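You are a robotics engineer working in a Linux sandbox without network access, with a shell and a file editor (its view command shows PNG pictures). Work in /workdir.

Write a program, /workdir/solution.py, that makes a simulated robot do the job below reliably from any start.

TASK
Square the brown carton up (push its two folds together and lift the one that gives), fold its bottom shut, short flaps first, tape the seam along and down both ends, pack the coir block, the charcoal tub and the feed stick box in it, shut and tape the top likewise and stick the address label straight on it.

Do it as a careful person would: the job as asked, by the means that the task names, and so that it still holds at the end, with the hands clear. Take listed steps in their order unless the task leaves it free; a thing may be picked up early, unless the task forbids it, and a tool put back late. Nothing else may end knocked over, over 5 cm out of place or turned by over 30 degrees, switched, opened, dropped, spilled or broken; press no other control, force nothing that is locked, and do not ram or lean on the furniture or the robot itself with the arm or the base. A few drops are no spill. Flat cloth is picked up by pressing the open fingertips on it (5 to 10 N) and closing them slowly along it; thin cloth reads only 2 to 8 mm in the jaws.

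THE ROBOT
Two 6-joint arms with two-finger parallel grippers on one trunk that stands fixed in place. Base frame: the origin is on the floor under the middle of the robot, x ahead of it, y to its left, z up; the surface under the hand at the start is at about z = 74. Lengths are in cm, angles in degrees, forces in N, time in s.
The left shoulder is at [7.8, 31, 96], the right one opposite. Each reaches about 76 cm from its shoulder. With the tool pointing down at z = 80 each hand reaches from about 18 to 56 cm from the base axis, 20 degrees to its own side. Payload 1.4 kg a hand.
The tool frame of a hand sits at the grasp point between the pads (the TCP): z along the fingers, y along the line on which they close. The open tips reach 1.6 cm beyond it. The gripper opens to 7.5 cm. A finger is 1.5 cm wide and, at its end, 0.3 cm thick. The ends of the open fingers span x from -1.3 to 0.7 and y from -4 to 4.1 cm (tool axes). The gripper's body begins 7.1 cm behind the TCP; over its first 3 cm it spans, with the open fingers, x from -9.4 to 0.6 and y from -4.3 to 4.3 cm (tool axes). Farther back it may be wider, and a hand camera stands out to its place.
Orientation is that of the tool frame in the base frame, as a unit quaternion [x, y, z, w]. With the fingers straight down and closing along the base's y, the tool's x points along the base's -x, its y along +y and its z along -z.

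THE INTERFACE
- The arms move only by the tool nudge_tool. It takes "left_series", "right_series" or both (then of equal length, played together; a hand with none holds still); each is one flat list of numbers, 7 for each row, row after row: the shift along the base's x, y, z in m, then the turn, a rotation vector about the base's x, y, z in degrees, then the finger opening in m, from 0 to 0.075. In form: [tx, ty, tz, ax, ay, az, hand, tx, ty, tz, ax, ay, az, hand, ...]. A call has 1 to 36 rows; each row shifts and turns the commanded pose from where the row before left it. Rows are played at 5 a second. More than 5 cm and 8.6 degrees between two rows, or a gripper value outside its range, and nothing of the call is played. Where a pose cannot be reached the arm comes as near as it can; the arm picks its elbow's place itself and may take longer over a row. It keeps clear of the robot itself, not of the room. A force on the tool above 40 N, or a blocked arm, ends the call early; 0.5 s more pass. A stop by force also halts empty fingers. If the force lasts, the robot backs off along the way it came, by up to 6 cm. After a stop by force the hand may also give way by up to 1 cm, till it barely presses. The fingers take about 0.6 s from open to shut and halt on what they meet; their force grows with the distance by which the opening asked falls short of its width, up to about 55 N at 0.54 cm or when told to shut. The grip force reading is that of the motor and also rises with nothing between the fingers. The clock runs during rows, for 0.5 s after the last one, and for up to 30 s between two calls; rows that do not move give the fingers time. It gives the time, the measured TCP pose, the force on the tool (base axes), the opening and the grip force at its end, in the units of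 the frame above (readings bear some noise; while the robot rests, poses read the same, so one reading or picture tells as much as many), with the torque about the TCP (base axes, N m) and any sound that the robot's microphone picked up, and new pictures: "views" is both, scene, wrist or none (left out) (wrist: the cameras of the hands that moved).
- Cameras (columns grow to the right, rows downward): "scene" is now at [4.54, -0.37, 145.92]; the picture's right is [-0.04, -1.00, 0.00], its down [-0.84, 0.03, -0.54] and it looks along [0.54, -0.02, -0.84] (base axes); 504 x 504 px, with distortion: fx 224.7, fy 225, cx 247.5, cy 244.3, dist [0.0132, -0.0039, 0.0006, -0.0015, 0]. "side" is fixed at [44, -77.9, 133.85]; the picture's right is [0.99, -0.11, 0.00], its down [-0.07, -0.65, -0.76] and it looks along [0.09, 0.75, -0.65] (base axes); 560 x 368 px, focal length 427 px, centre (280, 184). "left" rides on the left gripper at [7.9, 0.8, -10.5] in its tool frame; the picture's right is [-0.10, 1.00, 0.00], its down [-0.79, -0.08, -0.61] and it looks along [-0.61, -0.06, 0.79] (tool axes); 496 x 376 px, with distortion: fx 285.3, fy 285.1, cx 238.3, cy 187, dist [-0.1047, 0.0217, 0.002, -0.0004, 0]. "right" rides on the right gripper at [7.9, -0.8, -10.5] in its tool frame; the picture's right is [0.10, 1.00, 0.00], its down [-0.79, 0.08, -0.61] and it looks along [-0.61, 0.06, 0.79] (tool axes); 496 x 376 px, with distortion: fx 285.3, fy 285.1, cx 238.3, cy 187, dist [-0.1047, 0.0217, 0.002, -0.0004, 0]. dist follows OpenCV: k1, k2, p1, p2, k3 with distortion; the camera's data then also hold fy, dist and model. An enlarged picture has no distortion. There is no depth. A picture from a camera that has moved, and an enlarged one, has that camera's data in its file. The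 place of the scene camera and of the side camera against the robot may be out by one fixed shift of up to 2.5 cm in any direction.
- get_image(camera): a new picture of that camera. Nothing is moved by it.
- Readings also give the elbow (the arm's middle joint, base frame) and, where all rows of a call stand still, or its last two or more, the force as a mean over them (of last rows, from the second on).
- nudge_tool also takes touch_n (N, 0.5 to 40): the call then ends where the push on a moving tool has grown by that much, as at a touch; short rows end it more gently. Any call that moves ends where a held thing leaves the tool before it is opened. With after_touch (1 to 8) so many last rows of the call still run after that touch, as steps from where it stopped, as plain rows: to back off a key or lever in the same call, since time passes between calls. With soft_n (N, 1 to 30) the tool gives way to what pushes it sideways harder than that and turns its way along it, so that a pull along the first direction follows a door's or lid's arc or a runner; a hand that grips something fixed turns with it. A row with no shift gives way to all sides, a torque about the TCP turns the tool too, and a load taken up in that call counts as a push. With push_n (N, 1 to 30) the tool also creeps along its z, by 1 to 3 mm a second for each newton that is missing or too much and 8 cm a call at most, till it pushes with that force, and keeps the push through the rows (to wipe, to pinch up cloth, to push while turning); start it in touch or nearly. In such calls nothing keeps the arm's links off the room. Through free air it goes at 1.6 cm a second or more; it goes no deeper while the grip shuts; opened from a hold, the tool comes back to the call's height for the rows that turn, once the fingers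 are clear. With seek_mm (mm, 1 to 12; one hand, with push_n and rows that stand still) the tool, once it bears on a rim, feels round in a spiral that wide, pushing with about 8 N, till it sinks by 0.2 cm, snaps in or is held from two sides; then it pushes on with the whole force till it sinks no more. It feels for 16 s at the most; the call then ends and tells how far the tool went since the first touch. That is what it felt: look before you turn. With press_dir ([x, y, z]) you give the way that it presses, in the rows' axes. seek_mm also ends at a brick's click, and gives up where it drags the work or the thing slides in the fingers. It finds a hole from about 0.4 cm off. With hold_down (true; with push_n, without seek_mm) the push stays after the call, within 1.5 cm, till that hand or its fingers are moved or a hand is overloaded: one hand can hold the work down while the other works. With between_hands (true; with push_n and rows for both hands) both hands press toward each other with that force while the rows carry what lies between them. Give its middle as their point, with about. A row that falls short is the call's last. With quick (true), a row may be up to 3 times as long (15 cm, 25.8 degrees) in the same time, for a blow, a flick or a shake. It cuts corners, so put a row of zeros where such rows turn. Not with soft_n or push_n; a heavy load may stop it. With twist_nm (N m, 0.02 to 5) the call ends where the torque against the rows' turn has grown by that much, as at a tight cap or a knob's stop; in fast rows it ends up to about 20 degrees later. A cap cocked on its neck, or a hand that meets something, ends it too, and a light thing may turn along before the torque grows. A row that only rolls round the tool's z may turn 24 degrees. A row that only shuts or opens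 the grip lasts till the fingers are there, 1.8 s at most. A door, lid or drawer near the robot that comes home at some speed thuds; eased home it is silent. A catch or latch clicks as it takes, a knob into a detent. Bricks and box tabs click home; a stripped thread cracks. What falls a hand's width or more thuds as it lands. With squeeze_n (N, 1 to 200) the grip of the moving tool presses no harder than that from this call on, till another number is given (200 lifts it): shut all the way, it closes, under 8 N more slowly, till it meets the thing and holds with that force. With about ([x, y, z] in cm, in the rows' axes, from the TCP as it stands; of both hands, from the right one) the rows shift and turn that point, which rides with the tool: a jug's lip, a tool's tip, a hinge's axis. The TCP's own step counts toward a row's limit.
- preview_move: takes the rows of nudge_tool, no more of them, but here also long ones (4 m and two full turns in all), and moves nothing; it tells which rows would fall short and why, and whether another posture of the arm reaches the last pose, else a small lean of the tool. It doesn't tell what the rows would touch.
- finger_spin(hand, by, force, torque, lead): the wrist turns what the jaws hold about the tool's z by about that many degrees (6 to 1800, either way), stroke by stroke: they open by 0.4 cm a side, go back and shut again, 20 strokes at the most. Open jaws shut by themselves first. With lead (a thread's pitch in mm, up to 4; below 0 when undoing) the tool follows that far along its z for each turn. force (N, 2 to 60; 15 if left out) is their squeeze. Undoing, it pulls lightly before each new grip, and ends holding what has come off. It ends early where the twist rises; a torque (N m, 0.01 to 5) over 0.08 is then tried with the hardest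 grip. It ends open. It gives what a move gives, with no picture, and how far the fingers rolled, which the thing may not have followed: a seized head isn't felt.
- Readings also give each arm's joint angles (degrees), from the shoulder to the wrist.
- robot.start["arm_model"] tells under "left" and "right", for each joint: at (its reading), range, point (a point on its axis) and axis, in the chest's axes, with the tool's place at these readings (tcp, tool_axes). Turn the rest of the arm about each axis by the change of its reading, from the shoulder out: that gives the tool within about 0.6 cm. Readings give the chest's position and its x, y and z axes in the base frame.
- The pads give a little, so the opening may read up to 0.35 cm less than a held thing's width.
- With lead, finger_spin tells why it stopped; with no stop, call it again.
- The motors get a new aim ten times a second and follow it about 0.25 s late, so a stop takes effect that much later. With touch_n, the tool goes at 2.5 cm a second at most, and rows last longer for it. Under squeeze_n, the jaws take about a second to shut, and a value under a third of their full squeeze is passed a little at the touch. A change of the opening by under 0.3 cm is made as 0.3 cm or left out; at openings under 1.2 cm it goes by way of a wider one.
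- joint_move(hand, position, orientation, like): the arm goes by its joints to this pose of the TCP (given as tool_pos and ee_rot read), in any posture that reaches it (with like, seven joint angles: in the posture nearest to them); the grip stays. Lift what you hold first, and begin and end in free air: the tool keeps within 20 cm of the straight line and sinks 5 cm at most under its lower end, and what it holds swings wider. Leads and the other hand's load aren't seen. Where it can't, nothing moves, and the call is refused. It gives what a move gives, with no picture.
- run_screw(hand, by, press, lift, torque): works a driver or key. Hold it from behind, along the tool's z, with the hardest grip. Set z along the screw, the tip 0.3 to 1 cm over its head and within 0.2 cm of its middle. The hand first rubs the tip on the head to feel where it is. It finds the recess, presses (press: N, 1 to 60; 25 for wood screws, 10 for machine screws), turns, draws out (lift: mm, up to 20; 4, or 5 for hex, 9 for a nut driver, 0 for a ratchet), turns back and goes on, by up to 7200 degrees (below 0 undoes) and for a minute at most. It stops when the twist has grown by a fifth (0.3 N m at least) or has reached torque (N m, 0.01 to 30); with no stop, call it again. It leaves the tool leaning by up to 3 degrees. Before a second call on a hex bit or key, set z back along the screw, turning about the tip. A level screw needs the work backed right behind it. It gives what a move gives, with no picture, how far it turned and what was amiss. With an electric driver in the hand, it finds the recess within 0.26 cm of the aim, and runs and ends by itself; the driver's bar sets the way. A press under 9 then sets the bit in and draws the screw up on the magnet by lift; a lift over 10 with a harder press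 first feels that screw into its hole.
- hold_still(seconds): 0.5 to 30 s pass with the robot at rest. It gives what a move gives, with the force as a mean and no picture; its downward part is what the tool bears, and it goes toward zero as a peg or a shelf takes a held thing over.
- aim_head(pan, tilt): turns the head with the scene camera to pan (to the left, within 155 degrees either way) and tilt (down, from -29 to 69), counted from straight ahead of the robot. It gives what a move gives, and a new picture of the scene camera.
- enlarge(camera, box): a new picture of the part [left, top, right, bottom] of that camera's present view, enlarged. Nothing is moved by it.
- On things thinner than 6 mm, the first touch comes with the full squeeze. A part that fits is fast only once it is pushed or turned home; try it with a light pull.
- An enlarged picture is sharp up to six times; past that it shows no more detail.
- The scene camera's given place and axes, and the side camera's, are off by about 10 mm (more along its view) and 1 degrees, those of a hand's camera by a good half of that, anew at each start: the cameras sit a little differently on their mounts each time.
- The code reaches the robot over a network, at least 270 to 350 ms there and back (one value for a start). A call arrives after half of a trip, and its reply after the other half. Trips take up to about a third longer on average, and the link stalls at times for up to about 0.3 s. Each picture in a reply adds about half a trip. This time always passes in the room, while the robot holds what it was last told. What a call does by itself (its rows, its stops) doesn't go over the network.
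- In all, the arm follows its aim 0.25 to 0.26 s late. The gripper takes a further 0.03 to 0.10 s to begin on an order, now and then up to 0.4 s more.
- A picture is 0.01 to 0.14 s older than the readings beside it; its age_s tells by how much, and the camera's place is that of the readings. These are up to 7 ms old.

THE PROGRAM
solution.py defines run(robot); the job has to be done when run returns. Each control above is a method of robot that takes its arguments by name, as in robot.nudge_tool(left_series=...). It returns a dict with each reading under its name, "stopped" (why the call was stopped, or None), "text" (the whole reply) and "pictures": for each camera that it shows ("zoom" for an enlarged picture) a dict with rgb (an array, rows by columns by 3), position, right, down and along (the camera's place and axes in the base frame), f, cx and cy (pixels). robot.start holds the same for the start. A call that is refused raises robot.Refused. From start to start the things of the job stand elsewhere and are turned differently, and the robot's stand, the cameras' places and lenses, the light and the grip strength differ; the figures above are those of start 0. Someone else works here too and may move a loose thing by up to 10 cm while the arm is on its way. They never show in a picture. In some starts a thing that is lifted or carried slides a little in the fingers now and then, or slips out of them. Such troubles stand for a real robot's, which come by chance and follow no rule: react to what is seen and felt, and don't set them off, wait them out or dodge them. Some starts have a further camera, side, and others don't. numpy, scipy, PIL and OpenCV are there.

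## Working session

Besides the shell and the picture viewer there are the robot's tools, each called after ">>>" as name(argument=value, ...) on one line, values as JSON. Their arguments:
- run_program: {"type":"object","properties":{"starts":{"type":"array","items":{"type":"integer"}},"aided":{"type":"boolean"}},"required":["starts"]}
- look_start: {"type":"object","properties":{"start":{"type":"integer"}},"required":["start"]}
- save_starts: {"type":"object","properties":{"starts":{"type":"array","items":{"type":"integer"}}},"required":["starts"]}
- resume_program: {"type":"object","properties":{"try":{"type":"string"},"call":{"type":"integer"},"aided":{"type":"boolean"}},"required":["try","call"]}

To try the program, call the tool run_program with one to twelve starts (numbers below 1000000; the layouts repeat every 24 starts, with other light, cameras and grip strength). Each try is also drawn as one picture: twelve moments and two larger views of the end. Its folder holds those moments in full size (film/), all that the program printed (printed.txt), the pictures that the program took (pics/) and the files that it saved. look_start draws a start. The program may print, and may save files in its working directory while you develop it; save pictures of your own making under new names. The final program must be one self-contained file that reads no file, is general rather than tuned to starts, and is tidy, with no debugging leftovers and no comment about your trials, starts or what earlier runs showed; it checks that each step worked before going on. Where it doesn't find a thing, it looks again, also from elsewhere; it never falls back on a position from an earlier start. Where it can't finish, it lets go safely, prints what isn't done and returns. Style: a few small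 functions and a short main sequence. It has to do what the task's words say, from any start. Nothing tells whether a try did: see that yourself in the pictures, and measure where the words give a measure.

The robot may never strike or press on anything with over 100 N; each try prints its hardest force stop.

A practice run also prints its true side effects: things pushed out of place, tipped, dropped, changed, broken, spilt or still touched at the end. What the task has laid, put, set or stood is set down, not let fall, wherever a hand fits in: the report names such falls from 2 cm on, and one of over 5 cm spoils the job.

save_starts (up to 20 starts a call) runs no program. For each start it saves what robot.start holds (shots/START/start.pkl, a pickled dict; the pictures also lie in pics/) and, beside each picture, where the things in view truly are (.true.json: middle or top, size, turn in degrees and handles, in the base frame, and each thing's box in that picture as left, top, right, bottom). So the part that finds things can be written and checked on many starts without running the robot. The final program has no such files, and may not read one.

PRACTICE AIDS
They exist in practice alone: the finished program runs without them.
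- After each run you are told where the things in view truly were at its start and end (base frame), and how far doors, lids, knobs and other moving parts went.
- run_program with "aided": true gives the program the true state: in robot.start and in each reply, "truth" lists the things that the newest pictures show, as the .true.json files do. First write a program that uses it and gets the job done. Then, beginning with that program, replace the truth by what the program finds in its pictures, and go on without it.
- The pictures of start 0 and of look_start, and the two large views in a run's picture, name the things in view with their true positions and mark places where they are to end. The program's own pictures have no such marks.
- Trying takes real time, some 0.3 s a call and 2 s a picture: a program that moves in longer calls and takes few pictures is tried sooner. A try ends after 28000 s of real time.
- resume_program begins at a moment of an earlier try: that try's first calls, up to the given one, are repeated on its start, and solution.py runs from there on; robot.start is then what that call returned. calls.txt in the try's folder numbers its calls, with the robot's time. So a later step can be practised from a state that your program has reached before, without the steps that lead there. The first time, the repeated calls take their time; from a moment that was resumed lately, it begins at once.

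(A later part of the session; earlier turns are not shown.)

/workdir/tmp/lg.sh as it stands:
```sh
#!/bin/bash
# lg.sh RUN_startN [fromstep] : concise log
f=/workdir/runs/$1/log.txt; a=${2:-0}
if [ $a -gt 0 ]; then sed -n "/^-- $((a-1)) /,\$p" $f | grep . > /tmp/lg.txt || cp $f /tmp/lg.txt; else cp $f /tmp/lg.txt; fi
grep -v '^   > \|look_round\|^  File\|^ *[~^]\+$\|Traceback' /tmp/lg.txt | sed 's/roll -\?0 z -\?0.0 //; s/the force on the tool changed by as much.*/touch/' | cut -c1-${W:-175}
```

View /workdir/tmp/a.png

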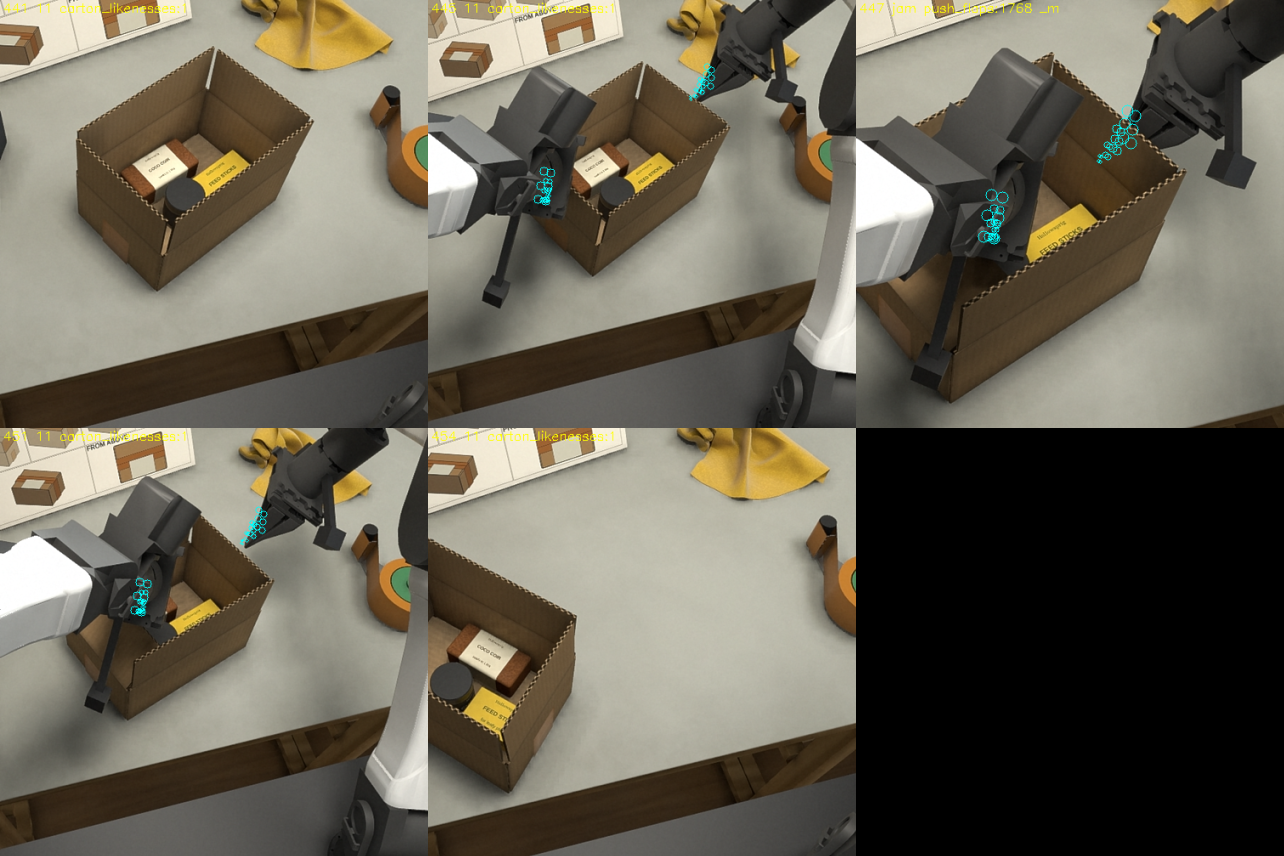

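```bash
cd /workdir; sed -n 768,779p runs/092_start106/trace.txt | cut -c1-300; grep -n -B3 -A12 "JAM" tmp/e.py | head -60; grep -B3 -A3 JAM runs/091_start95/log.txt runs/091_start97/log.txt runs/092_start104/log.txt runs/092_start107/log.txt | cut -c1-230
```

```text
  #444 t1449 push_flaps:1764 trav. R tip[ 49.1 -36.3  88.6] lag[ 0.1 -0.   0.1] F[-6.  2.  0.] w0.00
         C[ 44.1 -24.   25.  270.2] roll -0 z -0.0 ang 87 bb=90 lb=90 rb=90
  #446 t1456 push_flaps:1768 _mv2. L tip[ 41.7 -18.7  83.4] lag[ 0.5 -0.4  0.6] F[2. 0. 3.] w0.00 R tip[ 46.7 -30.   83.7] lag[0.9 0.1 0.9] F[ 2. -7. 13.] w0.00
         C[ 42.6 -19.3  20.8 270.1] roll 0 z -0.1 ang 87 bb=90 fb=90 lb=90 lt=77 rt=5
    JAM [array([2., 0., 3.]), array([ 2., -7., 13.])]
  #450 t1460 push_flaps:1769 _mv2. L tip[ 40.1 -15.9  88.3] lag[ 0.1  0.  -0.2] F[ 4. -7. -0.] w0.00 R tip[ 47.1 -32.3  88.6] lag[0.  0.2 0.1] F[-5.  3. -0.] w0.00
         C[ 42.3 -19.2  19.8 270. ] roll 0 z -0.0 ang 87 bb=90 fb=90 lb=90 lt=43 rt=4
  #452 t1467 see_carton:1354 park. L tip[23.8 41.8 97.6] lag[ 0.  -0.1 -0.1] F[-3. -2. -2.] w0.00
         C[ 39.7  -3.1 -46.2 270.1] roll -0 z -0.0 ang 87 bb=90 fb=90 rb=90 lt=6 rt=4
  #453 t1470 see_carton:1354 park. R tip[ 20.  -56.4  98.4] lag[ 0.  -0.1  0.1] F[-1.  3. -2.] w0.00
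    saw C[ 39.5  -3.2 -47.5 270. ] roll 0 z -0.0 ang 87 bb=90 fb=90 lb=90 rb=90 bt=-3 lt=5 rt=4 q0.95 SEARCHED no truth
Trouble: a short flap stands too high.
39-    try: return _mv(s,ways,*a,**k)
40-    finally:
41-        if jam and not globals().get('DRY') and (s.state['stopped'] or max(norm(s.force(h)) for h in SIDE)>14):
42:            log('    JAM',[s.force(h).round(0) for h in SIDE]); t=TAG[0]; TAG[0]='jam'; s.zoom(around_point(JOB[0].carton.middle()+Z*5,14)); s.look('left'); s.look('right'); TAG[0]=t
43-Rig.move=_mv2
runs/091_start95/log.txt-    saw C[ 45.  -24.   28.7  90. ] roll 0 z 0.0 ang 84 bb=-7 fb=-2 lb=22 rb=19 q0.97  err [-0.2  0.3 -0.3  0.1] ang +0 
runs/091_start95/log.txt-   > push a flap in (array([ 0.2,  0.5, -0.9]), array([-0.3,  0.9,  0.4])) 5 0 room 0.9 8s
runs/091_start95/log.txt-   > push a flap in (array([ 0.3, -0.4, -0.9]), array([-0.5, -0.8,  0.2])) 5 0 room 1.5 0s
runs/091_start95/log.txt:    JAM [array([-5., 12., 20.]), array([  1., -10.,  28.])]
runs/091_start95/log.txt-    saw C[ 45.  -23.5  29.4  90. ] roll 0 z 0.0 ang 88 bb=-6 fb=-2 lb=43 rb=38 q0.96  err [-0.2  0.4  0.3  0.1] ang +1 
runs/091_start95/log.txt-   > overbend a short flap left -16 25 1 2 room 2.1 1s
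runs/091_start95/log.txt-    saw C[ 44.5 -23.2  26.9  90. ] roll 0 z 0.0 ang 88 bb=-8 lb=97 rb=38 q0.96  err [-0.4  0.4 -0.3  0. ] ang +0 
--
runs/091_start97/log.txt-    saw C[ 41.6 -22.8  31.1  90. ] roll 0 z 0.0 ang 81 bb=-6 fb=-3 lb=21 rb=20 q0.90  err [ 0.2  0.1 -0.5 -0. ] ang +1 
runs/091_start97/log.txt-   > push a flap in (array([ 0.2,  0.5, -0.9]), array([-0.3,  0.9,  0.4])) 5 0 room 0.9 11s
runs/091_start97/log.txt-   > push a flap in (array([ 0.3, -0.4, -0.9]), array([-0.5, -0.8,  0.2])) 5 0 room 1.5 0s
runs/091_start97/log.txt:    JAM [array([-4., 15., 22.]), array([  1., -14.,  30.])]
runs/091_start97/log.txt-    saw C[ 41.8 -22.5  34.5  90. ] roll 0 z 0.0 ang 87 bb=-6 fb=-3 lb=43 rb=37 q0.89  err [ 0.   0.2 -0.3  0.1] ang -0 
runs/091_start97/log.txt-   > overbend a short flap left -16 25 1 2 room 2.0 1s
runs/091_start97/log.txt-  !! #161 overbend:1794 set_. ['stopped in row 2 (left hand): the held thing left the tool; the commanded pose is now the measured one']
--
runs/092_start104/log.txt-    saw C[ 41.5 -24.9  27.7  90. ] roll 0 z 0.0 ang 84 bb=-6 fb=-3 lb=23 rb=21 q0.88  err [-0.2  0.1 -0.4 -0.1] ang +1 
runs/092_start104/log.txt-   > push a flap in (array([ 0.2,  0.5, -0.9]), array([-0.3,  0.9,  0.4])) 5 0 room 1.1 4s
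runs/092_start104/log.txt-   > push a flap in (array([ 0.5, -0.4, -0.8]), array([-0.8, -0.1, -0.5])) 5 0 room 1.9 0s
runs/092_start104/log.txt:    JAM [array([-4., 10., 18.]), array([  4., -12.,  30.])]
runs/092_start104/log.txt-    saw C[ 41.8 -24.8  28.2  90. ] roll 0 z 0.0 ang 88 bb=-8 fb=-2 lb=45 rb=38 q0.87  err [-0.2  0.  -0.7 -0.1] ang +1 
runs/092_start104/log.txt-   > overbend a short flap left -16 25 1 2 room 2.0 1s
runs/092_start104/log.txt-  !! #162 overbend:1798 set_. ['stopped in row 1 (left hand): the held thing left the tool; the commanded pose is now the measured one']
--
runs/092_start107/log.txt-    saw C[ 41.  -24.   29.7  90. ] roll 0 z 0.0 ang 85 bb=-9 fb=-4 lb=21 rb=15 q0.93  err [-0.6  0.2 -0.5  0.1] ang +1 rb 15/20
runs/092_start107/log.txt-   > push a flap in (array([ 0.2,  0.5, -0.9]), array([-0.3,  0.9,  0.4])) 5 0 room 0.9 7s
runs/092_start107/log.txt-   > push a flap in (array([ 0.5, -0.4, -0.8]), array([-0.8, -0.1, -0.5])) 5 0 room 2.3 0s
runs/092_start107/log.txt:    JAM [array([-2.,  8., 16.]), array([  0., -10.,  19.])]
runs/092_start107/log.txt-    saw C[ 40.6 -23.   29.5  90. ] roll 0 z 0.0 ang 88 bb=-9 fb=-3 lb=48 rb=38 q0.90  err [-0.7  0.4 -0.9  0. ] ang +1 lb 48/45 rb 38/43
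runs/092_start107/log.txt-   > overbend a short flap left -16 25 1 2 room 2.0 1s
runs/092_start107/log.txt-  !! #160 overbend:1798 set_. ['stopped in row 2 (left hand): the held thing left the tool; the commanded pose is now the measured one']
```

```bash
cd /workdir; tmp/lg.sh 092_start107 4 | grep -v "locate:\|confirm:" | cut -c1-190 | head -100
```

```text
-- 3 stand it bottom up done, call 122, t 386, real 721
    saw C[ 41.5 -24.5  27.6  90. ] ang 86 bb=-6 fb=-5 lb=21 rb=-6 q0.89  err [-0.5  0.3 -0.8 -0.1] ang +2 fb -5/-2 rb -6/-0
    saw C[ 41.  -24.   29.7  90. ] ang 85 bb=-9 fb=-4 lb=21 rb=15 q0.93  err [-0.6  0.2 -0.5  0.1] ang +1 rb 15/20
    JAM [array([-2.,  8., 16.]), array([  0., -10.,  19.])]
    saw C[ 40.6 -23.   29.5  90. ] ang 88 bb=-9 fb=-3 lb=48 rb=38 q0.90  err [-0.7  0.4 -0.9  0. ] ang +1 lb 48/45 rb 38/43
  !! #160 overbend:1798 set_. ['stopped in row 2 (left hand): the held thing left the tool; the commanded pose is now the measured one']
    saw C[ 40.1 -22.4  27.6  90. ] ang 88 bb=-9 fb=-4 lb=94 rb=37 q0.87  err [-0.7  0.5 -0.6 -0. ] ang +0 lb 94/99 rb 37/43
Trouble: a short flap stands too high.
    saw C[ 40.  -22.4  27.8  90. ] ang 88 bb=-11 fb=-4 lb=95 rb=36 q0.90  err [-0.8  0.4 -0.4 -0. ] ang +1 lb 95/99 rb 36/43
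    saw C[ 42.6 -24.2  27.6  90. ] ang 88 bb=-10 fb=-3 lb=93 rb=38 q0.88  err [-0.7  0.3 -1.3 -0.2] ang +0 lb 93/97 rb 38/43
    saw C[ 42.6 -23.2  27.7  90. ] ang 88 bb=-10 fb=-3 lb=86 rb=51 q0.84  err [-0.7  0.3 -0.9 -0.1] ang +1 lb 86/91 rb 51/56
  !! #202 overbend:1798 set_. ['stopped in row 2 (right hand): the held thing left the tool; the commanded pose is now the measured one']
    saw C[ 42.7 -23.5  27.7  90. ] ang 88 bb=-9 fb=-4 lb=87 rb=86 q0.84  err [-0.6  0.3 -1.3  0.1] ang +1 rb 86/94
-- 4 fold the bottom's short flaps done, call 208, t 690, real 1366
    saw C[ 42.2 -23.9  26.   90. ] ang 90 bb=-10 fb=34 lb=87 rb=86 q0.82  err [-0.7  0.2 -1.2 -0.1] ang +2 rb 86/93
    saw C[ 41.4 -24.2  25.   90. ] ang 90 bb=27 fb=34 lb=87 rb=86 q0.76  err [-0.8  0.3 -0.5 -0.1] ang +3 bb 27/36 rb 86/93
    saw C[ 40.5 -24.2  28.   90. ] ang 90 bb=46 fb=45 lb=87 rb=86 q0.72 SEARCHED err [-0.7  0.2 -0.8 -0. ] ang +2 fb 45/49 lb 87/90 rb 86/93
-- 5 fold the bottom's long flaps done, call 242, t 806, real 1622
    saw C[ 42.7 -24.5  33.6  90. ] ang 89 bb=47 fb=47 lb=87 rb=86 q0.76 SEARCHED err [-0.5  0.2 -0.6 -0.1] ang +2 rb 86/93
    bear 1 calls [-3.  6. 29.]
    saw C[ 42.5 -24.7  33.8  90. ] ang 85 bb=90 fb=90 lb=87 rb=86 q0.83  err [-0.6  0.  -0.3  0. ] ang -2 rb 86/93
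    bear 2 calls [-1.  5. 23.]
    strip  . [-1.3] . . r . . . . . Sr . . [+0.2] r [-0.0] rr [-0.3] r [+0.1] rr [+0.3] rr . r . . . . . . | . . . S
    saw C[ 42.5 -24.6  33.5  90. ] ang 87 bb=81 fb=75 lb=87 rb=86 q0.86  err [-0.6  0.3 -0.6 -0.1] ang +0 fb 75/90 bb 81/90 lb 87/91 rb 86/93
    tape seen (True, np.False_)
Trouble: the tape has a gap.
    saw C[ 42.5 -24.6  33.4  90. ] ang 87 bb=80 fb=72 lb=87 rb=86 q0.86  err [-0.6  0.3 -0.7 -0.1] ang -0 fb 72/90 bb 80/90 lb 87/91 rb 86/93
    bear 1 calls [-2.  4. 23.]
    saw C[ 42.3 -24.7  34.9  90. ] ang 85 bb=90 fb=90 lb=87 rb=86 q0.79  err [-0.8  0.1  0.8  0. ] ang -2 lb 87/91 rb 86/93
Trouble: the tape did not stick on the first wall.
    saw C[ 40.9 -22.   34.8  90. ] ang 88 bb=80 fb=75 lb=87 rb=86 q0.85  err [-0.7  0.3 -1.4 -0.2] ang +1 fb 75/90 bb 80/90 lb 87/90 rb 86/93
    saw C[ 42.6 -24.3  34.8  90. ] ang 88 bb=80 fb=75 lb=87 rb=86 q0.86  err [-0.6  0.3 -0.3 -0.1] ang +0 fb 75/90 bb 80/90 lb 87/90 rb 86/93
    bear 1 calls [-1.  1. 25.]
    saw C[ 42.7 -24.7  34.7  90. ] ang 84 bb=90 fb=90 lb=87 rb=86 q0.82  err [-0.6 -0.1 -0.4 -0. ] ang -3 lb 87/90 rb 86/93
    bear 2 calls [-1.  3. 24.]
    strip  . [-1.3] . r . . . . . . r . . [+0.2] r [-0.3] r [-0.3] r [-0.1] rr [+0.2] rr . r . . . . . | . . . S
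    saw C[ 42.7 -24.5  34.3  90. ] ang 88 bb=81 fb=75 lb=87 rb=86 q0.87  err [-0.5  0.3 -1.  -0.1] ang +1 fb 75/90 bb 81/90 lb 87/91 rb 86/93
    tape seen (True, np.False_)
Trouble: the tape has a gap.
    saw C[ 42.6 -24.5  34.2  90. ] ang 88 bb=80 fb=75 lb=87 rb=86 q0.86  err [-0.6  0.2 -1.  -0.1] ang +1 fb 75/90 bb 80/90 lb 87/91 rb 86/93
    bear 1 calls [-3.  3. 25.]
    saw C[ 42.8 -24.9  35.3  90. ] ang 84 bb=90 fb=90 lb=87 rb=86 q0.82  err [-0.4 -0.2 -0.1  0.1] ang -3 lb 87/91 rb 86/93
    bear 2 calls [ 0.  4. 23.]
    strip  . [-1.1] . . r . . . . . . . r [+0.2] r [-0.3] rr [+0.1] rr [-0.4] rr [+0.3] rr . . r . . . . . | . . . S
    saw C[ 42.6 -24.5  33.9  90. ] ang 89 bb=81 fb=76 lb=87 rb=86 q0.85  err [-0.6  0.3 -1.5 -0.3] ang +1 fb 76/90 bb 81/90 lb 87/91 rb 86/93
    tape seen (True, np.False_)
Trouble: the tape has a gap.
    saw C[ 42.7 -24.5  33.8  90. ] ang 88 bb=81 fb=75 lb=87 rb=86 q0.85  err [-0.5  0.3 -1.6 -0.3] ang +1 fb 75/90 bb 81/90 lb 87/91 rb 86/93
    bear 1 calls [-1.  2. 26.]
    saw C[ 42.5 -24.7  34.8  90. ] ang 84 bb=90 fb=90 lb=87 rb=86 q0.81  err [-0.7  0.  -0.5 -0. ] ang -4 lb 87/91 rb 86/93
    bear 2 calls [-1.  4. 22.]
    strip  . [-1.2] . . r . . . . . r . . [+0.0] r [-0.4] rr [-0.2] r [-0.2] rr [+0.1] rr . r . . . . . | . . . S
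    saw C[ 42.6 -24.5  34.   90. ] ang 88 bb=81 fb=74 lb=87 rb=86 q0.86  err [-0.6  0.4 -1.3 -0.1] ang +1 fb 74/90 bb 81/90 lb 87/91 rb 86/93
    tape seen (True, np.False_)
Trouble: the tape has a gap.
    saw C[ 42.7 -24.4  35.1  90. ] ang 87 bb=81 fb=72 lb=87 rb=86 q0.86  err [-0.6  0.4 -0.2 -0.1] ang -0 fb 72/90 bb 81/90 lb 87/91 rb 86/93
    bear 1 calls [-2.  2. 24.]
    saw C[ 42.6 -24.8  34.9  90. ] ang 85 bb=90 fb=90 lb=87 rb=86 q0.82  err [-0.6 -0.  -0.5  0.1] ang -3 lb 87/91 rb 86/93
    bear 2 calls [-0.  5. 22.]
    strip  . [-1.0] . r . . . . . . Sr . [-0.1] r [+0.1] rr [-0.1] r [+0.1] rr [-0.1] rr . r . . . r r | S .
    saw C[ 42.7 -24.6  34.5  90. ] ang 88 bb=80 fb=75 lb=87 rb=86 q0.87  err [-0.6  0.3 -1.  -0.1] ang +0 fb 75/90 bb 80/90 lb 87/91 rb 86/93
    tape seen (True, np.True_)
Trouble: the tape has a gap.
    saw C[ 42.6 -24.5  35.4  90. ] ang 87 bb=80 fb=72 lb=87 rb=86 q0.87  err [-0.6  0.4 -0.1 -0.1] ang -0 fb 72/90 bb 80/90 lb 87/91 rb 86/93
    bear 1 calls [-2.  2. 26.]
    saw C[ 42.7 -24.9  35.   90. ] ang 84 bb=90 fb=90 lb=87 rb=86 q0.83  err [-0.6 -0.  -0.4  0. ] ang -4 lb 87/91 rb 86/93
    bear 2 calls [ 0.  3. 22.]
    strip  . [-1.0] . r . . . . . . Sr . [+0.1] r [-0.1] rr [+0.0] r [-0.0] rr [-0.0] rr . r . . . r r | S .
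    saw C[ 42.7 -24.7  34.4  90. ] ang 89 bb=82 fb=77 lb=87 rb=86 q0.85  err [-0.5  0.2 -1.1  0. ] ang +2 fb 77/90 bb 82/90 lb 87/91 rb 86/93
    tape seen (True, np.True_)
Trouble: the tape has a gap.
    saw C[ 42.6 -24.7  34.6  90. ] ang 88 bb=81 fb=73 lb=87 rb=86 q0.86  err [-0.6  0.2 -0.8  0. ] ang +1 fb 73/90 bb 81/90 lb 87/91 rb 86/93
    bear 1 calls [-3.  3. 25.]
    saw C[ 42.7 -25.   34.9  90. ] ang 84 bb=90 fb=90 lb=87 rb=86 q0.82  err [-0.5 -0.1 -0.5  0. ] ang -4 lb 87/91 rb 86/93
    bear 2 calls [ 1.  4. 23.]
    strip  . [-1.0] . r r . . . . r r . [+0.0] r [+0.1] rr [-0.0] r [-0.0] rr [+0.1] rr . r . . . . r . | rS .
    saw C[ 42.8 -24.9  35.3  90. ] ang 89 bb=82 fb=78 lb=87 rb=86 q0.86  err [-0.4  0.1 -0.  -0.1] ang +2 fb 78/90 bb 82/90 lb 87/91 rb 86/92
    tape seen (True, np.True_)
-- 6 tape the bottom done, call 818, t 2294, real 5226
    saw C[ 49.1 -21.9  26.8 180. ] ang 90 bb=90 fb=90 lb=90 rb=90 q0.82  err [-0.3  0.2 -0.3 -0.2] ang +0 
    saw C[ 43.  -24.8  28.3 270. ] ang 86 bb=90 fb=90 lb=90 rb=90 bt=-2 lt=-2 rt=-5 q0.80  err [-0.5  0.1 -0.4 -0. ] ang -2 rt -5/-0
-- 7 turn the carton upright done, call 845, t 2393, real 5379
    saw C[ 42.8 -25.   28.9 270. ] ang 86 bb=90 fb=90 lb=90 rb=90 bt=-3 ft=-2 rt=-8 q0.88  err [-0.6  0.2 -0.3  0.2] ang -2 rt -8/-2
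-- 8 pack the coir block done, call 878, t 2501, real 5560
    saw C[ 42.7 -25.1  28.8 270. ] ang 85 bb=90 fb=90 lb=90 rb=90 bt=-2 ft=-3 rt=-8 q0.92  err [-0.6  0.2 -0.6  0.1] ang -2 rt -8/-2
-- 9 pack the feed stick box done, call 909, t 2607, real 5724
    saw C[ 42.2 -25.2  30.  270. ] ang 86 bb=90 fb=90 lb=90 rb=90 bt=-2 ft=-3 rt=-7 q0.93  err [-0.7  0.2  0.1 -0.1] ang -2 rt -7/-2
-- 10 pack the charcoal tub done, call 926, t 2666, real 5821
    saw C[ 42.3 -25.2  29.3 270. ] ang 83 bb=90 fb=90 lb=90 rb=90 bt=-2 ft=-3 lt=46 rt=54 q0.87  err [-0.4 -0.1 -0.4  0. ] ang -4 lt 46/52
  !! #940 overbend:1798 set_. ['stopped in row 2 (left hand): the held thing left the tool; the commanded pose is now the measured one']
    saw C[ 42.1 -24.6  28.  270. ] ang 86 bb=90 fb=90 lb=90 rb=90 ft=-3 lt=90 rt=51 q0.87  err [-0.6  0.2 -1.1  0. ] ang -1 rt 51/56
    saw C[ 42.  -24.5  28.9 270. ] ang 87 bb=90 fb=90 lb=90 rb=90 ft=-3 lt=88 rt=76 q0.89  err [-0.7  0.2 -0.2  0. ] ang -0 rt 76/82
Trouble: a short flap stands too high.
    saw C[ 42.  -24.4  28.4 270. ] ang 86 bb=90 fb=90 lb=90 rb=90 ft=-3 lt=88 rt=76 q0.87  err [-0.7  0.2 -0.7  0. ] ang -1 rt 76/82
    saw C[ 41.9 -24.4  28.4 270. ] ang 85 bb=90 fb=90 lb=90 rb=90 ft=-3 lt=88 rt=77 q0.87  err [-0.6  0.1 -0.6 -0.1] ang -2 rt 77/82
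Trouble: a short flap stands too high.
    saw C[ 41.9 -24.2  28.6 270. ] ang 86 bb=90 fb=90 lb=90 rb=90 bt=-2 ft=-3 lt=88 rt=76 q0.88  err [-0.6  0.3 -0.4 -0.1] ang -1 rt 76/82
    saw C[ 41.9 -24.1  28.2 270. ] ang 86 bb=90 fb=90 lb=90 rb=90 bt=-2 ft=-3 lt=88 rt=76 q0.88  err [-0.6  0.2 -0.8 -0. ] ang -1 rt 76/82
Trouble: a short flap stands too high.
    saw C[ 41.9 -24.1  28.2 270. ] ang 87 bb=90 fb=90 lb=90 rb=90 ft=-3 lt=88 rt=76 q0.88  err [-0.6  0.2 -0.7 -0. ] ang -1 rt 76/82
```

```bash
cd /workdir; cat src/g_see.py
```

```text
# ---------------------------------------------------------------- seeing the opened carton

class Likeness:
    """Rates a carton by how well its faces, drawn into a picture, meet the card's colour and the edges there."""

    def __init__(self, sight, table_from, shrink):
        self.view, self.shrink, eye = sight.view, shrink, sight.view.camera.pos
        small = lambda image: cv2.resize(np.float32(image), None, fx=1 / shrink, fy=1 / shrink, interpolation=cv2.INTER_AREA)
        self.seen, self.per_cm = small(sight.seen) > 0.99, self.view.focal[0] / shrink / 70
        grid = np.moveaxis(np.indices(self.seen.shape)[::-1], 0, -1)
        self.rays = np.float32(self.view.rays((grid + 0.5) * shrink - 0.5))
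        on_table = eye[0] + self.rays[..., 0] * (TABLE - eye[2]) / self.rays[..., 2] > table_from
        card = -small(np.max([sight.evidence[colour] for colour in ("plain", "yellow", "green")], 0))
        self.card = np.where(on_table & (small(sight.evidence["dark"]) < 0), card, card.clip(None, 0))
        bright = tints(self.view.rgb)[..., 2]
        self.lit = ((small(bright) - self.view.grey[2] + 0.42) / 0.2).clip(-1, 1) * (self.card > 0.3)
        fluting = (small(cv2.GaussianBlur(abs(bright - cv2.GaussianBlur(bright, (0, 0), 1.5)), (0, 0), 1)) - 0.03).clip(0)
        tint = cv2.GaussianBlur(small(tints(self.view.rgb) * (1.5, 1.5, 1)), (0, 0), 0.7)
        steps = [np.linalg.norm(np.roll(tint, 2, axis) - np.roll(tint, -1, axis), axis=2) + 2 * fluting for axis in (0, 1)]
        self.edges = [(step / (np.hypot(*steps) + 0.1) - 0.25) * self.seen / 3 for step in steps]

    def draw(self, carton):
        """The number of the panel that is seen at each pixel."""
        faces, depths = np.zeros(self.seen.shape, np.uint8), np.full(self.seen.shape, 1e3, np.float32)
        boxes, camera = carton.boxes(), self.view.camera
        corners = np.array([pose @ (half * [(1, 1, 0), (1, -1, 0), (-1, -1, 0), (-1, 1, 0)]) for pose, half in boxes])
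        pixels, ranges = (self.view.pixels(corners) + 0.5) / self.shrink - 0.5, (camera.inverse() @ corners)[..., 2]
        for number, (pose, _) in enumerate(boxes):
            low, high = (np.clip(end(pixels[number], 0), 0, min(faces.shape) - 1).astype(int) for end in (np.min, np.max))
            window = np.s_[low[1]:high[1] + 2, low[0]:high[0] + 2]
            inside = cv2.fillConvexPoly(0 * faces[window], np.int32((pixels[number] - low) * 16), 1, shift=4) > 0
            normal = np.float32(pose.axes[:, 2] / ((pose.pos - camera.pos) @ pose.axes[:, 2]))
            depth = 1 / (self.rays[window] @ normal).clip(*np.float32([1 / ranges[number].max(), 1 / ranges[number].min()]))
            inside &= depth < depths[window] - 0.02
            faces[window][inside], depths[window][inside] = number + 1, depth[inside]
        return faces

    def misshaded(self, carton, faces):
        """Where the brightness is not as it should be: outer faces that look upwards are bright, steep and inner ones dark."""
        shades = [np.interp(pose.axes[2, 2], (0.05, 0.25, 0.72, 0.95), (-1, 0, 0, 1))
                  if (self.view.camera.pos - pose.pos) @ pose.axes[:, 2] > 0 else -1 for pose, _ in carton.boxes()]
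        return (-np.float32([0] + shades)[faces] * self.lit).clip(0)

    def score(self, carton):
        faces = self.draw(carton)
        edges = sum(self.edges[axis][np.roll(faces, 2, axis) != np.roll(faces, -1, axis)].sum() for axis in (0, 1))
        filled = (self.card + 0.4 * abs(self.lit))[faces > 0].sum() - 0.8 * self.misshaded(carton, faces).sum()
        return filled / self.per_cm ** 2 + 2 * edges / self.per_cm

    def quality(self, carton):
        """Near 1 if card, rightly shaded, fills the carton's outline and ends there."""
        faces, band = self.draw(carton), np.ones((2 * int(self.per_cm) + 1,) * 2, np.uint8)
        inside = np.uint8(binary_fill_holes(faces))
        share = lambda part, wrong: (wrong[part > 0] > 0.3).sum() / (20 + (part * self.seen).sum())
        return (1 - share(inside - cv2.erode(inside, band), -self.card) - share(cv2.dilate(inside, band) - inside, self.card)
                - share(inside, self.misshaded(carton, faces)))


def climb(rate, carton, step, least_step, flaps=()):
    """Tries small changes of the carton's place, its walls' angle and these flaps, and keeps what rates better."""
    random, best = np.random.default_rng(0), rate(carton)
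    while step > least_step:
        change = step * random.normal(size=4 + len(flaps)) * (random.random(4 + len(flaps)) < 2 / (4 + len(flaps)))
        if change.any():
            trial = carton.changed(angle=np.clip(carton.angle + 5 * change[3], 2, 120),
                                   flaps={flap: carton.flaps[flap] + 10 * turn for flap, turn in zip(flaps, change[4:])})
            trial = trial.moved(*carton.stance() + change[:4] * (1, 1, 5, 0))
            score = rate(trial)
            carton, best, step = (trial, score, step) if score > best else (carton, best, step * 0.985)
    return carton


def fit_carton_to(coarse, fine, guess, shut):
    """Fits the carton's place, the angle of its walls and the flaps that show at its upper end."""
    end = {90: BOTTOM, 270: TOP}.get(90 * round(guess.stance()[3] / 90))
    walls = () if end in (None, *shut) else LONG + SHORT * all(guess.flaps[wall, end] < 20 for wall in LONG)
    flaps = [(wall, end) for wall in walls]
    doubt = lambda carton: sum(min(2.5, abs(carton.flaps[flap] - guess.flaps[flap]) / 8) for flap in flaps)
    rough, exact = (lambda carton, likeness=likeness: likeness.score(carton) - doubt(carton) for likeness in (coarse, fine))
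    carton = climb(rough, guess, 2, 0.2)
    for flap in flaps * 2:
        carton = max((carton.changed(flaps={flap: angle}) for angle in np.arange(-12, 103, 3.0)), key=exact)
        carton = climb(exact, carton, 0.25, 0.15)
    return climb(exact, carton, 0.4, 0.04, flaps)


def carton_likenesses(job, radius):
    view = job.rig.zoom(around_point(job.carton.middle(), radius))
    balls = np.vstack([job.space.balls(hand, job.rig.pose(hand)) for hand in SIDE])
    sight = Sight(view, covered(view, balls, [box for name in (COIR, GUN) for box in job.space.things.get(name, [])]))
    return Likeness(sight, job.edge, 3), Likeness(sight, job.edge, 1.5)


def other_guesses(job, coarse):
    """The likeliest states of a carton that is not as expected: moved, toppled, or not changed as it was meant to be."""
    states = [(job.carton, 0), (job.seen, 0)]
    if job.carton.stance()[3] < 45:
        states += [(job.carton.changed(angle=angle), 0) for angle in (2, 20, 40, 62, 86)]
    else:
        states += [(job.carton, -90), (job.carton, 90)]
    for state, toppled in states:
        x, y, yaw, tip = state.stance()
        places = product(x + np.arange(-16, 17, 4), y + np.arange(-16, 17, 4), yaw + vec(-15, 0, 15))
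        guess = max((state.moved(*place, 90 * round(tip / 90) + toppled) for place in places), key=coarse.score)
        guess = climb(coarse.score, guess, 2, 0.4)
        yield coarse.score(guess) - abs(toppled) / 6, guess


def carton_nearby(job):
    """The expected carton, or the same one elsewhere if the picture clearly says so; the hands may hide much of it."""
    coarse = carton_likenesses(job, 24)[0]
    carton = climb(coarse.score, job.carton, 3, 0.3)
    moved = abs(carton.corners() - job.carton.corners()).max() > 1.5
    return carton if moved and coarse.score(carton) > coarse.score(job.carton) + 25 else job.carton


def confirm_carton(job):
    if carton_nearby(job) is not job.carton:
        raise Failed("the carton was not under the hands")


def see_carton(job, shut=None):
    """Parks the hands and finds how the carton stands; they stay where they are if they hold one end shut."""
    if shut is None:
        job.expect(carton_nearby(job))
        job.park()
    coarse, fine = carton_likenesses(job, 21)
    carton = fit_carton_to(coarse, fine, job.carton, job.taped | {shut})
    if fine.quality(carton) < 0.75 and shut is None:
        job.expect(max(other_guesses(job, carton_likenesses(job, 36)[0]), key=lambda guess: guess[0])[1])
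        coarse, fine = carton_likenesses(job, 21)
        carton = fit_carton_to(coarse, fine, job.carton, job.taped)
    if fine.quality(carton) < 0.55:
        raise Failed("the carton is not to be made out")
    job.seen = carton
    job.expect(carton)
```

```bash
cd /workdir; grep -n "hold_flaps\|bear_down" -A1 runs/092_start110/trace.txt | sed 's/  */ /g' | cut -c1-200 | head -50; grep "hold the flaps" runs/092_start110/log.txt | head -3; grep -h "hold the flaps" runs/09[12]_*/log.txt | sed 's/room.*//' | sort | uniq -c | sort -rn | head
```

```text
405: #271 t897 hold_flaps:2042 trav. L tip[ 37.6 -13.4 99. ] lag[-0.2 0. 0.2] F[-2. 4. -4.] w7.49
406- C[ 43.1 -20.9 36.4 90. ] roll -0 z -0.1 ang 87 bb=49 fb=49 lb=89 rb=90 | tape in hand [0.8 0.4 3.8]
407: #272 t903 hold_flaps:2044 _mv2. L tip[34.3 -9.1 87.5] lag[-0.1 -0.1 0.3] F[-0. 1. 0.] w7.49
408- C[ 42.8 -20.9 37.1 90. ] roll 0 z -0.1 ang 87 bb=49 fb=49 lb=89 rb=90 | tape in hand [0.8 0.4 3.8]
409: #273 t904 bear_down:2020 _mv2. L tip[34. -8.6 86.7] lag[-0.1 0.1 0.1] F[ 1. -2. 0.] w7.49
410- C[ 42.8 -20.9 37.1 90. ] roll 0 z -0.1 ang 87 bb=49 fb=49 lb=89 rb=90 | tape in hand [0.8 0.4 3.8]
411: #274 t907 bear_down:2020 _mv2. L tip[31.9 -5.8 84.5] lag[ 0.1 -0. 0.2] F[-1. 1. 0.] w7.49
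412- C[ 42.7 -21.1 37.3 90. ] roll 0 z -0.1 ang 87 bb=49 fb=49 lb=89 rb=90 | tape in hand [0.8 0.4 3.8]
--
452: #303 t994 hold_flaps:2042 trav. L tip[ 37.1 -13.6 98.8] lag[-0. -0. 0.] F[ 3. -5. 1.] w7.49
453- C[ 42.7 -21.1 37.3 90. ] roll 0 z -0.1 ang 87 bb=49 fb=49 lb=89 rb=90 | tape in hand [0.8 0.4 4.1]
454: #304 t1000 hold_flaps:2044 _mv2. L tip[33.7 -9.1 87.4] lag[-0. -0. 0.1] F[ 2. -3. -0.] w7.49
455- C[ 42.7 -21.1 37. 89.9] roll 0 z -0.1 ang 87 bb=49 fb=49 lb=89 rb=90 | tape in hand [0.8 0.4 4.1]
456: #305 t1002 bear_down:2020 _mv2. L tip[33.5 -8.7 86.8] lag[-0.1 0. 0.1] F[ 0. -0. 0.] w7.49
457- C[ 42.7 -21.1 37. 89.9] roll 0 z -0.1 ang 87 bb=49 fb=49 lb=89 rb=90 | tape in hand [0.8 0.4 4.1]
458: #306 t1005 bear_down:2020 _mv2. L tip[31.4 -5.9 84.4] lag[ 0.1 -0. 0. ] F[ 0. -1. 0.] w7.49
459- C[ 42.7 -21.1 37.1 90. ] roll 0 z -0.1 ang 87 bb=49 fb=49 lb=89 rb=90 | tape in hand [0.8 0.5 4.1]
--
499: #335 t1096 hold_flaps:2042 trav. L tip[ 37.1 -13.4 98.8] lag[-0.2 0.2 0. ] F[-2. 4. -2.] w7.49
500- C[ 42.7 -21.1 37.1 90. ] roll 0 z -0.1 ang 87 bb=49 fb=49 lb=89 rb=90 | tape in hand [0.7 0.4 4. ]
501: #336 t1102 hold_flaps:2044 _mv2. L tip[33.8 -8.9 87.4] lag[-0. 0.1 0.1] F[ 1. -2. 1.] w7.49
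502- C[ 42.7 -21. 37.1 90. ] roll 0 z -0.1 ang 87 bb=49 fb=49 lb=89 rb=90 | tape in hand [0.8 0.4 4. ]
503: #337 t1104 bear_down:2020 _mv2. L tip[33.6 -8.7 86.8] lag[-0. 0. 0.1] F[ 1. -1. 0.] w7.49
504- C[ 42.7 -21. 37.1 90. ] roll 0 z -0.1 ang 87 bb=49 fb=49 lb=89 rb=90 | tape in hand [0.8 0.4 4. ]
505: #338 t1106 bear_down:2020 _mv2. L tip[31.3 -5.8 84.4] lag[-0.1 -0. 0. ] F[-0. 1. 0.] w7.49
506- C[ 42.7 -21.1 37.1 89.9] roll -0 z -0.1 ang 87 bb=49 fb=49 lb=89 rb=90 | tape in hand [0.8 0.4 4. ]
--
546: #367 t1197 hold_flaps:2042 trav. L tip[ 37. -13.4 99.1] lag[-0.2 0.1 0.3] F[-3. 4. -2.] w7.49
547- C[ 42.7 -21.1 37.1 89.9] roll -0 z -0.1 ang 87 bb=49 fb=49 lb=89 rb=90 | tape in hand [0.7 0.4 4. ]
548: #368 t1203 hold_flaps:2044 _mv2. L tip[33.9 -8.9 87.3] lag[0. 0.1 0. ] F[ 2. -3. 1.] w7.49
549- C[ 42.7 -21.1 37.1 89.9] roll -0 z -0.1 ang 87 bb=49 fb=49 lb=89 rb=90 | tape in hand [0.7 0.4 4. ]
550: #369 t1204 bear_down:2020 _mv2. L tip[33.6 -8.6 86.7] lag[-0.1 0.1 0.1] F[-0. 1. 1.] w7.49
551- C[ 42.7 -21.1 37.1 89.9] roll -0 z -0.1 ang 87 bb=49 fb=49 lb=89 rb=90 | tape in hand [0.7 0.4 4. ]
552: #370 t1207 bear_down:2020 _mv2. L tip[31.6 -5.8 84.3] lag[ 0.2 0. -0. ] F[ 1. -1. 1.] w7.49
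553- C[ 42.7 -21.1 37.1 90. ] roll 0 z -0.1 ang 87 bb=49 fb=49 lb=89 rb=90 | tape in hand [0.7 0.4 4. ]
--
593: #399 t1296 hold_flaps:2042 trav. L tip[ 37.1 -13.5 98.9] lag[-0.1 0.1 0.1] F[-4. 7. -3.] w7.49
594- C[ 42.7 -21.1 37.1 90. ] roll 0 z -0.1 ang 87 bb=49 fb=49 lb=89 rb=90 | tape in hand [0.7 0.4 3.9]
595: #400 t1302 hold_flaps:2044 _mv2. L tip[33.8 -9.1 87.3] lag[-0. 0.1 0. ] F[ 3. -4. 0.] w7.49
596- C[ 42.7 -21.1 37.1 89.9] roll -0 z -0.1 ang 87 bb=49 fb=49 lb=89 rb=90 | tape in hand [0.7 0.4 3.9]
597: #401 t1304 bear_down:2020 _mv2. L tip[33.5 -8.6 86.5] lag[-0.1 0.2 -0.2] F[ 0. -0. 1.] w7.49
598- C[ 42.7 -21.1 37.1 89.9] roll -0 z -0.1 ang 87 bb=49 fb=49 lb=89 rb=90 | tape in hand [0.7 0.4 3.9]
599: #402 t1307 bear_down:2020 _mv2. L tip[31.4 -5.9 84.3] lag[ 0. 0. -0.] F[-2. 2. 1.] w7.49
600- C[ 42.7 -21.1 37.1 90. ] roll 0 z -0.1 ang 87 bb=49 fb=49 lb=89 rb=90 | tape in hand [0.7 0.4 3.9]
--
640: #431 t1402 hold_flaps:2042 trav. L tip[ 37.2 -13.1 98.6] lag[-0. 0.4 -0.2] F[-3. 4. -3.] w7.49
641- C[ 42.7 -21.1 37.1 90. ] roll 0 z -0.1 ang 87 bb=49 fb=49 lb=89 rb=90 | tape in hand [0.8 0.4 4. ]
642: #432 t1407 hold_flaps:2044 _mv2. L tip[33.9 -9. 87.1] lag[ 0. 0.1 -0.1] F[ 2. -4. 0.] w7.49
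643- C[ 42.7 -21.1 37.1 89.9] roll 0 z -0.1 ang 88 bb=49 fb=49 lb=89 rb=90 | tape in hand [0.9 0.4 4.1]
644: #433 t1409 bear_down:2020 _mv2. L tip[33.6 -8.7 86.5] lag[ 0. 0.1 -0.2] F[ 0. -1. -1.] w7.49
   > hold the flaps (array([ 0. , -0.6, -0.8]), array([ 0. ,  0.8, -0.6])) room 1.9 0s
   > hold the flaps (array([ 0. , -0.6, -0.8]), array([ 0. ,  0.8, -0.6])) room 1.9 0s
   > hold the flaps (array([ 0. , -0.6, -0.8]), array([ 0. ,  0.8, -0.6])) room 1.9 0s
     50    > hold the flaps (array([ 0. , -0.6, -0.8]), array([ 0. ,  0.8, -0.6])) 
     15    > hold the flaps (array([ 0. , -0.7, -0.7]), array([ 0. ,  0.7, -0.7])) 
```

```bash
cd /workdir; cat src/c_rig.py | sed -n 1,200p; grep -n "def press" -A16 src/g_job.py
```

```text
# ---------------------------------------------------------------- the robot

def hand_camera(hand):
    s = SIDE[hand]
    along, down = vec(-0.61, -0.06 * s, 0.79), vec(-0.79, -0.08 * s, -0.61)
    return Pose((7.9, 0.8 * s, -10.5), tool_axes(along, cross(down, along)))


class Rig:
    """The robot, moved and read in true room coordinates."""

    def __init__(self, robot):
        self.robot, self.state = robot, robot.start
        self.arms = {hand: Arm(hand) for hand in SIDE}
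        self.sent = {hand: self.read(hand) for hand in SIDE}
        self.grip = {hand: OPEN for hand in SIDE}
        self.head, self.whole = Pose(), None
        self.greys = {camera: [] for camera in ("scene", *SIDE)}

    def read(self, hand):
        return Pose(self.state[hand + "_tool_pos"], Rotation.from_quat(self.state[hand + "_ee_rot"]).as_matrix())

    def pose(self, hand):
        return self.arms[hand].true(self.read(hand))

    def aim(self, hand):
        return self.arms[hand].true(self.sent[hand])

    def force(self, hand):
        return np.array(self.state[hand + "_wrist_force"])

    def width(self, hand):
        return self.state[hand + "_gripper_width"]

    def _steps(self, ways, grip, speed):
        """Cuts the hands' ways into rows of equal number, each a pose and an opening."""
        steps = {hand: [] for hand in ways}
        last = {hand: self.aim(hand) for hand in ways}
        for leg in zip(*ways.values()):
            gaps = [last[hand].gap(pose) for hand, pose in zip(ways, leg)]
            count = int(max(max(length / speed, angle / min(7.0, 4 * speed)) for length, angle in gaps) + 0.999) or 1
            for hand, pose in zip(ways, leg):
                opening = self.grip[hand] if grip is None else grip
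                steps[hand] += [(last[hand].towards(pose, (k + 1) / count), opening) for k in range(count)]
                last[hand] = pose
        return steps

    def _rows(self, hand, steps):
        poses = [self.sent[hand]] + [self.arms[hand].reading(pose) for pose, _ in steps]
        return np.ravel([(*(new.pos - last.pos) / 100, *rotvec(new.axes @ last.axes.T), opening / 100)
                         for last, new, (_, opening) in zip(poses, poses[1:], steps)]).tolist()

    def move(self, ways, speed=3.0, grip=None, rest=0, **options):
        """Moves hands along {hand: pose or poses}, speed cm a row; with touch_n, tells whether they went all the way."""
        ways = {hand: [way] if isinstance(way, Pose) else list(way) for hand, way in ways.items()}
        steps = self._steps(ways, grip, speed)
        steps = {hand: rows + rows[-1:] * rest for hand, rows in steps.items()}
        for first in range(0, len(next(iter(steps.values()))), 36):
            stopped = self._play({hand: rows[first:first + 36] for hand, rows in steps.items()}, options)
            if stopped and "touch_n" in options and "left the tool" not in stopped:
                return False
            if stopped:
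                raise Failed("a move was " + stopped.split(";")[0])
        return True

    def _play(self, steps, options):
        self.state = self.robot.nudge_tool(**{hand + "_series": self._rows(hand, steps[hand]) for hand in steps}, **options)
        for hand, rows in steps.items():
            self.sent[hand], self.grip[hand] = self.arms[hand].reading(rows[-1][0]), rows[-1][1]
        for hand in SIDE:
            if self.state["stopped"] or hand + " hand out of reach" in self.state["text"]:
                self.sent[hand] = self.read(hand)
        return self.state["stopped"]

    def in_the_way(self, left, rights):
        """Asks the robot whether the left arm, in this pose, would keep the right hand from these poses."""
        arm = self.arms["left"]
        there = [arm.pose_at(q) for q in np.linspace(arm.joints(self.aim("left"))[0], arm.joints(left)[0], 6)]
        ways = {"left": there + [left] * len(rights), "right": [self.aim("right")] * len(there) + rights}
        reply = self.robot.preview_move(**{hand + "_series": self._rows(hand, [(pose, self.grip[hand]) for pose in way])
                                           for hand, way in ways.items()})
        return "other arm" in reply["text"].partition("right hand")[2]

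    def set_grip(self, hand, width, rest=1, **options):
        self._play({hand: [(self.aim(hand), width)] * (1 + rest)}, options)
        return self.width(hand)

    def feel(self, hand, way, speed, force):
        """Follows a way until it is stopped twice at the same place; tells whether it got to the end."""
        way, stops = list(way), []
        while not self.move({hand: way}, speed=speed, rest=1, touch_n=force):
            here = self.pose(hand)
            if any(here.gap(stop)[0] < 0.2 for stop in stops):
                return False
            stops.append(here)
            while len(way) > 1 and here.gap(way[1])[0] < way[0].gap(way[1])[0]:
                way.pop(0)
        return True

    def touch(self, hand, direction, distance):
        if self.feel(hand, [self.aim(hand) + direction * distance], 0.3, 9):
            raise Failed("the %s hand felt nothing where it should have" % hand)
        return self.pose(hand)

    def wait(self, seconds):
        self.state = self.robot.hold_still(seconds=seconds)

    def _view(self, camera, reply, name):
        view = View(reply["pictures"][name])
        if camera in SIDE:
            reading = self.read(camera)
            view.q, view.nominal = joints_for(camera, reading)[0], reading.inverse() @ view.camera
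        else:
            view.nominal = view.camera
        greys = self.greys[camera] = (self.greys[camera] + [grey_tint(view.rgb)])[:8]
        view.source, view.grey = camera, vec(*np.percentile(greys, 25, axis=0)[:2], np.median(greys, 0)[2])
        return self.locate(view)

    def locate(self, view):
        """Gives a view its camera's true pose."""
        known = view.source in SIDE
        view.camera = self.arms[view.source].camera(view.q, view.nominal) if known else self.head @ view.nominal
        return view

    def look(self, camera):
        return self._view(camera, self.robot.get_image(camera=camera), camera)

    def face_table(self):
        self.whole = self._view("scene", self.robot.aim_head(pan=-15, tilt=58), "scene")

    def zoom(self, points):
        """An enlarged picture of the scene camera round these points."""
        whole = self.locate(self.whole)
        pixels = whole.pixels(points)
        low, high = pixels.min(0), pixels.max(0)
        half = whole.size * min(0.5, max(((high - low) / whole.size).max() / 2, 0.06))
        middle = np.clip((low + high) / 2, half, whole.size - half)
        box = [float(value) for value in (*(middle - half), *(middle + half))]
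        return self._view("scene", self.robot.enlarge(camera="scene", box=box), "zoom")
68:    def press(self, hand, pose, force, at=TIP):
69-        return self.rig.arms[hand].pressing(pose, force, at)
70-
71-    def hidden(self, view, point, carton=True):
72-        """Marks where the arms or the carton may stand between the camera and a point."""
73-        nearer = lambda at: norm(at - view.camera.pos) < norm(point - view.camera.pos) + 1
74-        balls = np.vstack([self.space.balls(hand, self.rig.pose(hand), load=False) for hand in SIDE])
75-        boxes = self.space.things.get("carton", []) if carton else []
76-        return covered(view, [ball for ball in balls if nearer(ball[:3])], [box for box in boxes if nearer(box[0].pos)])
```

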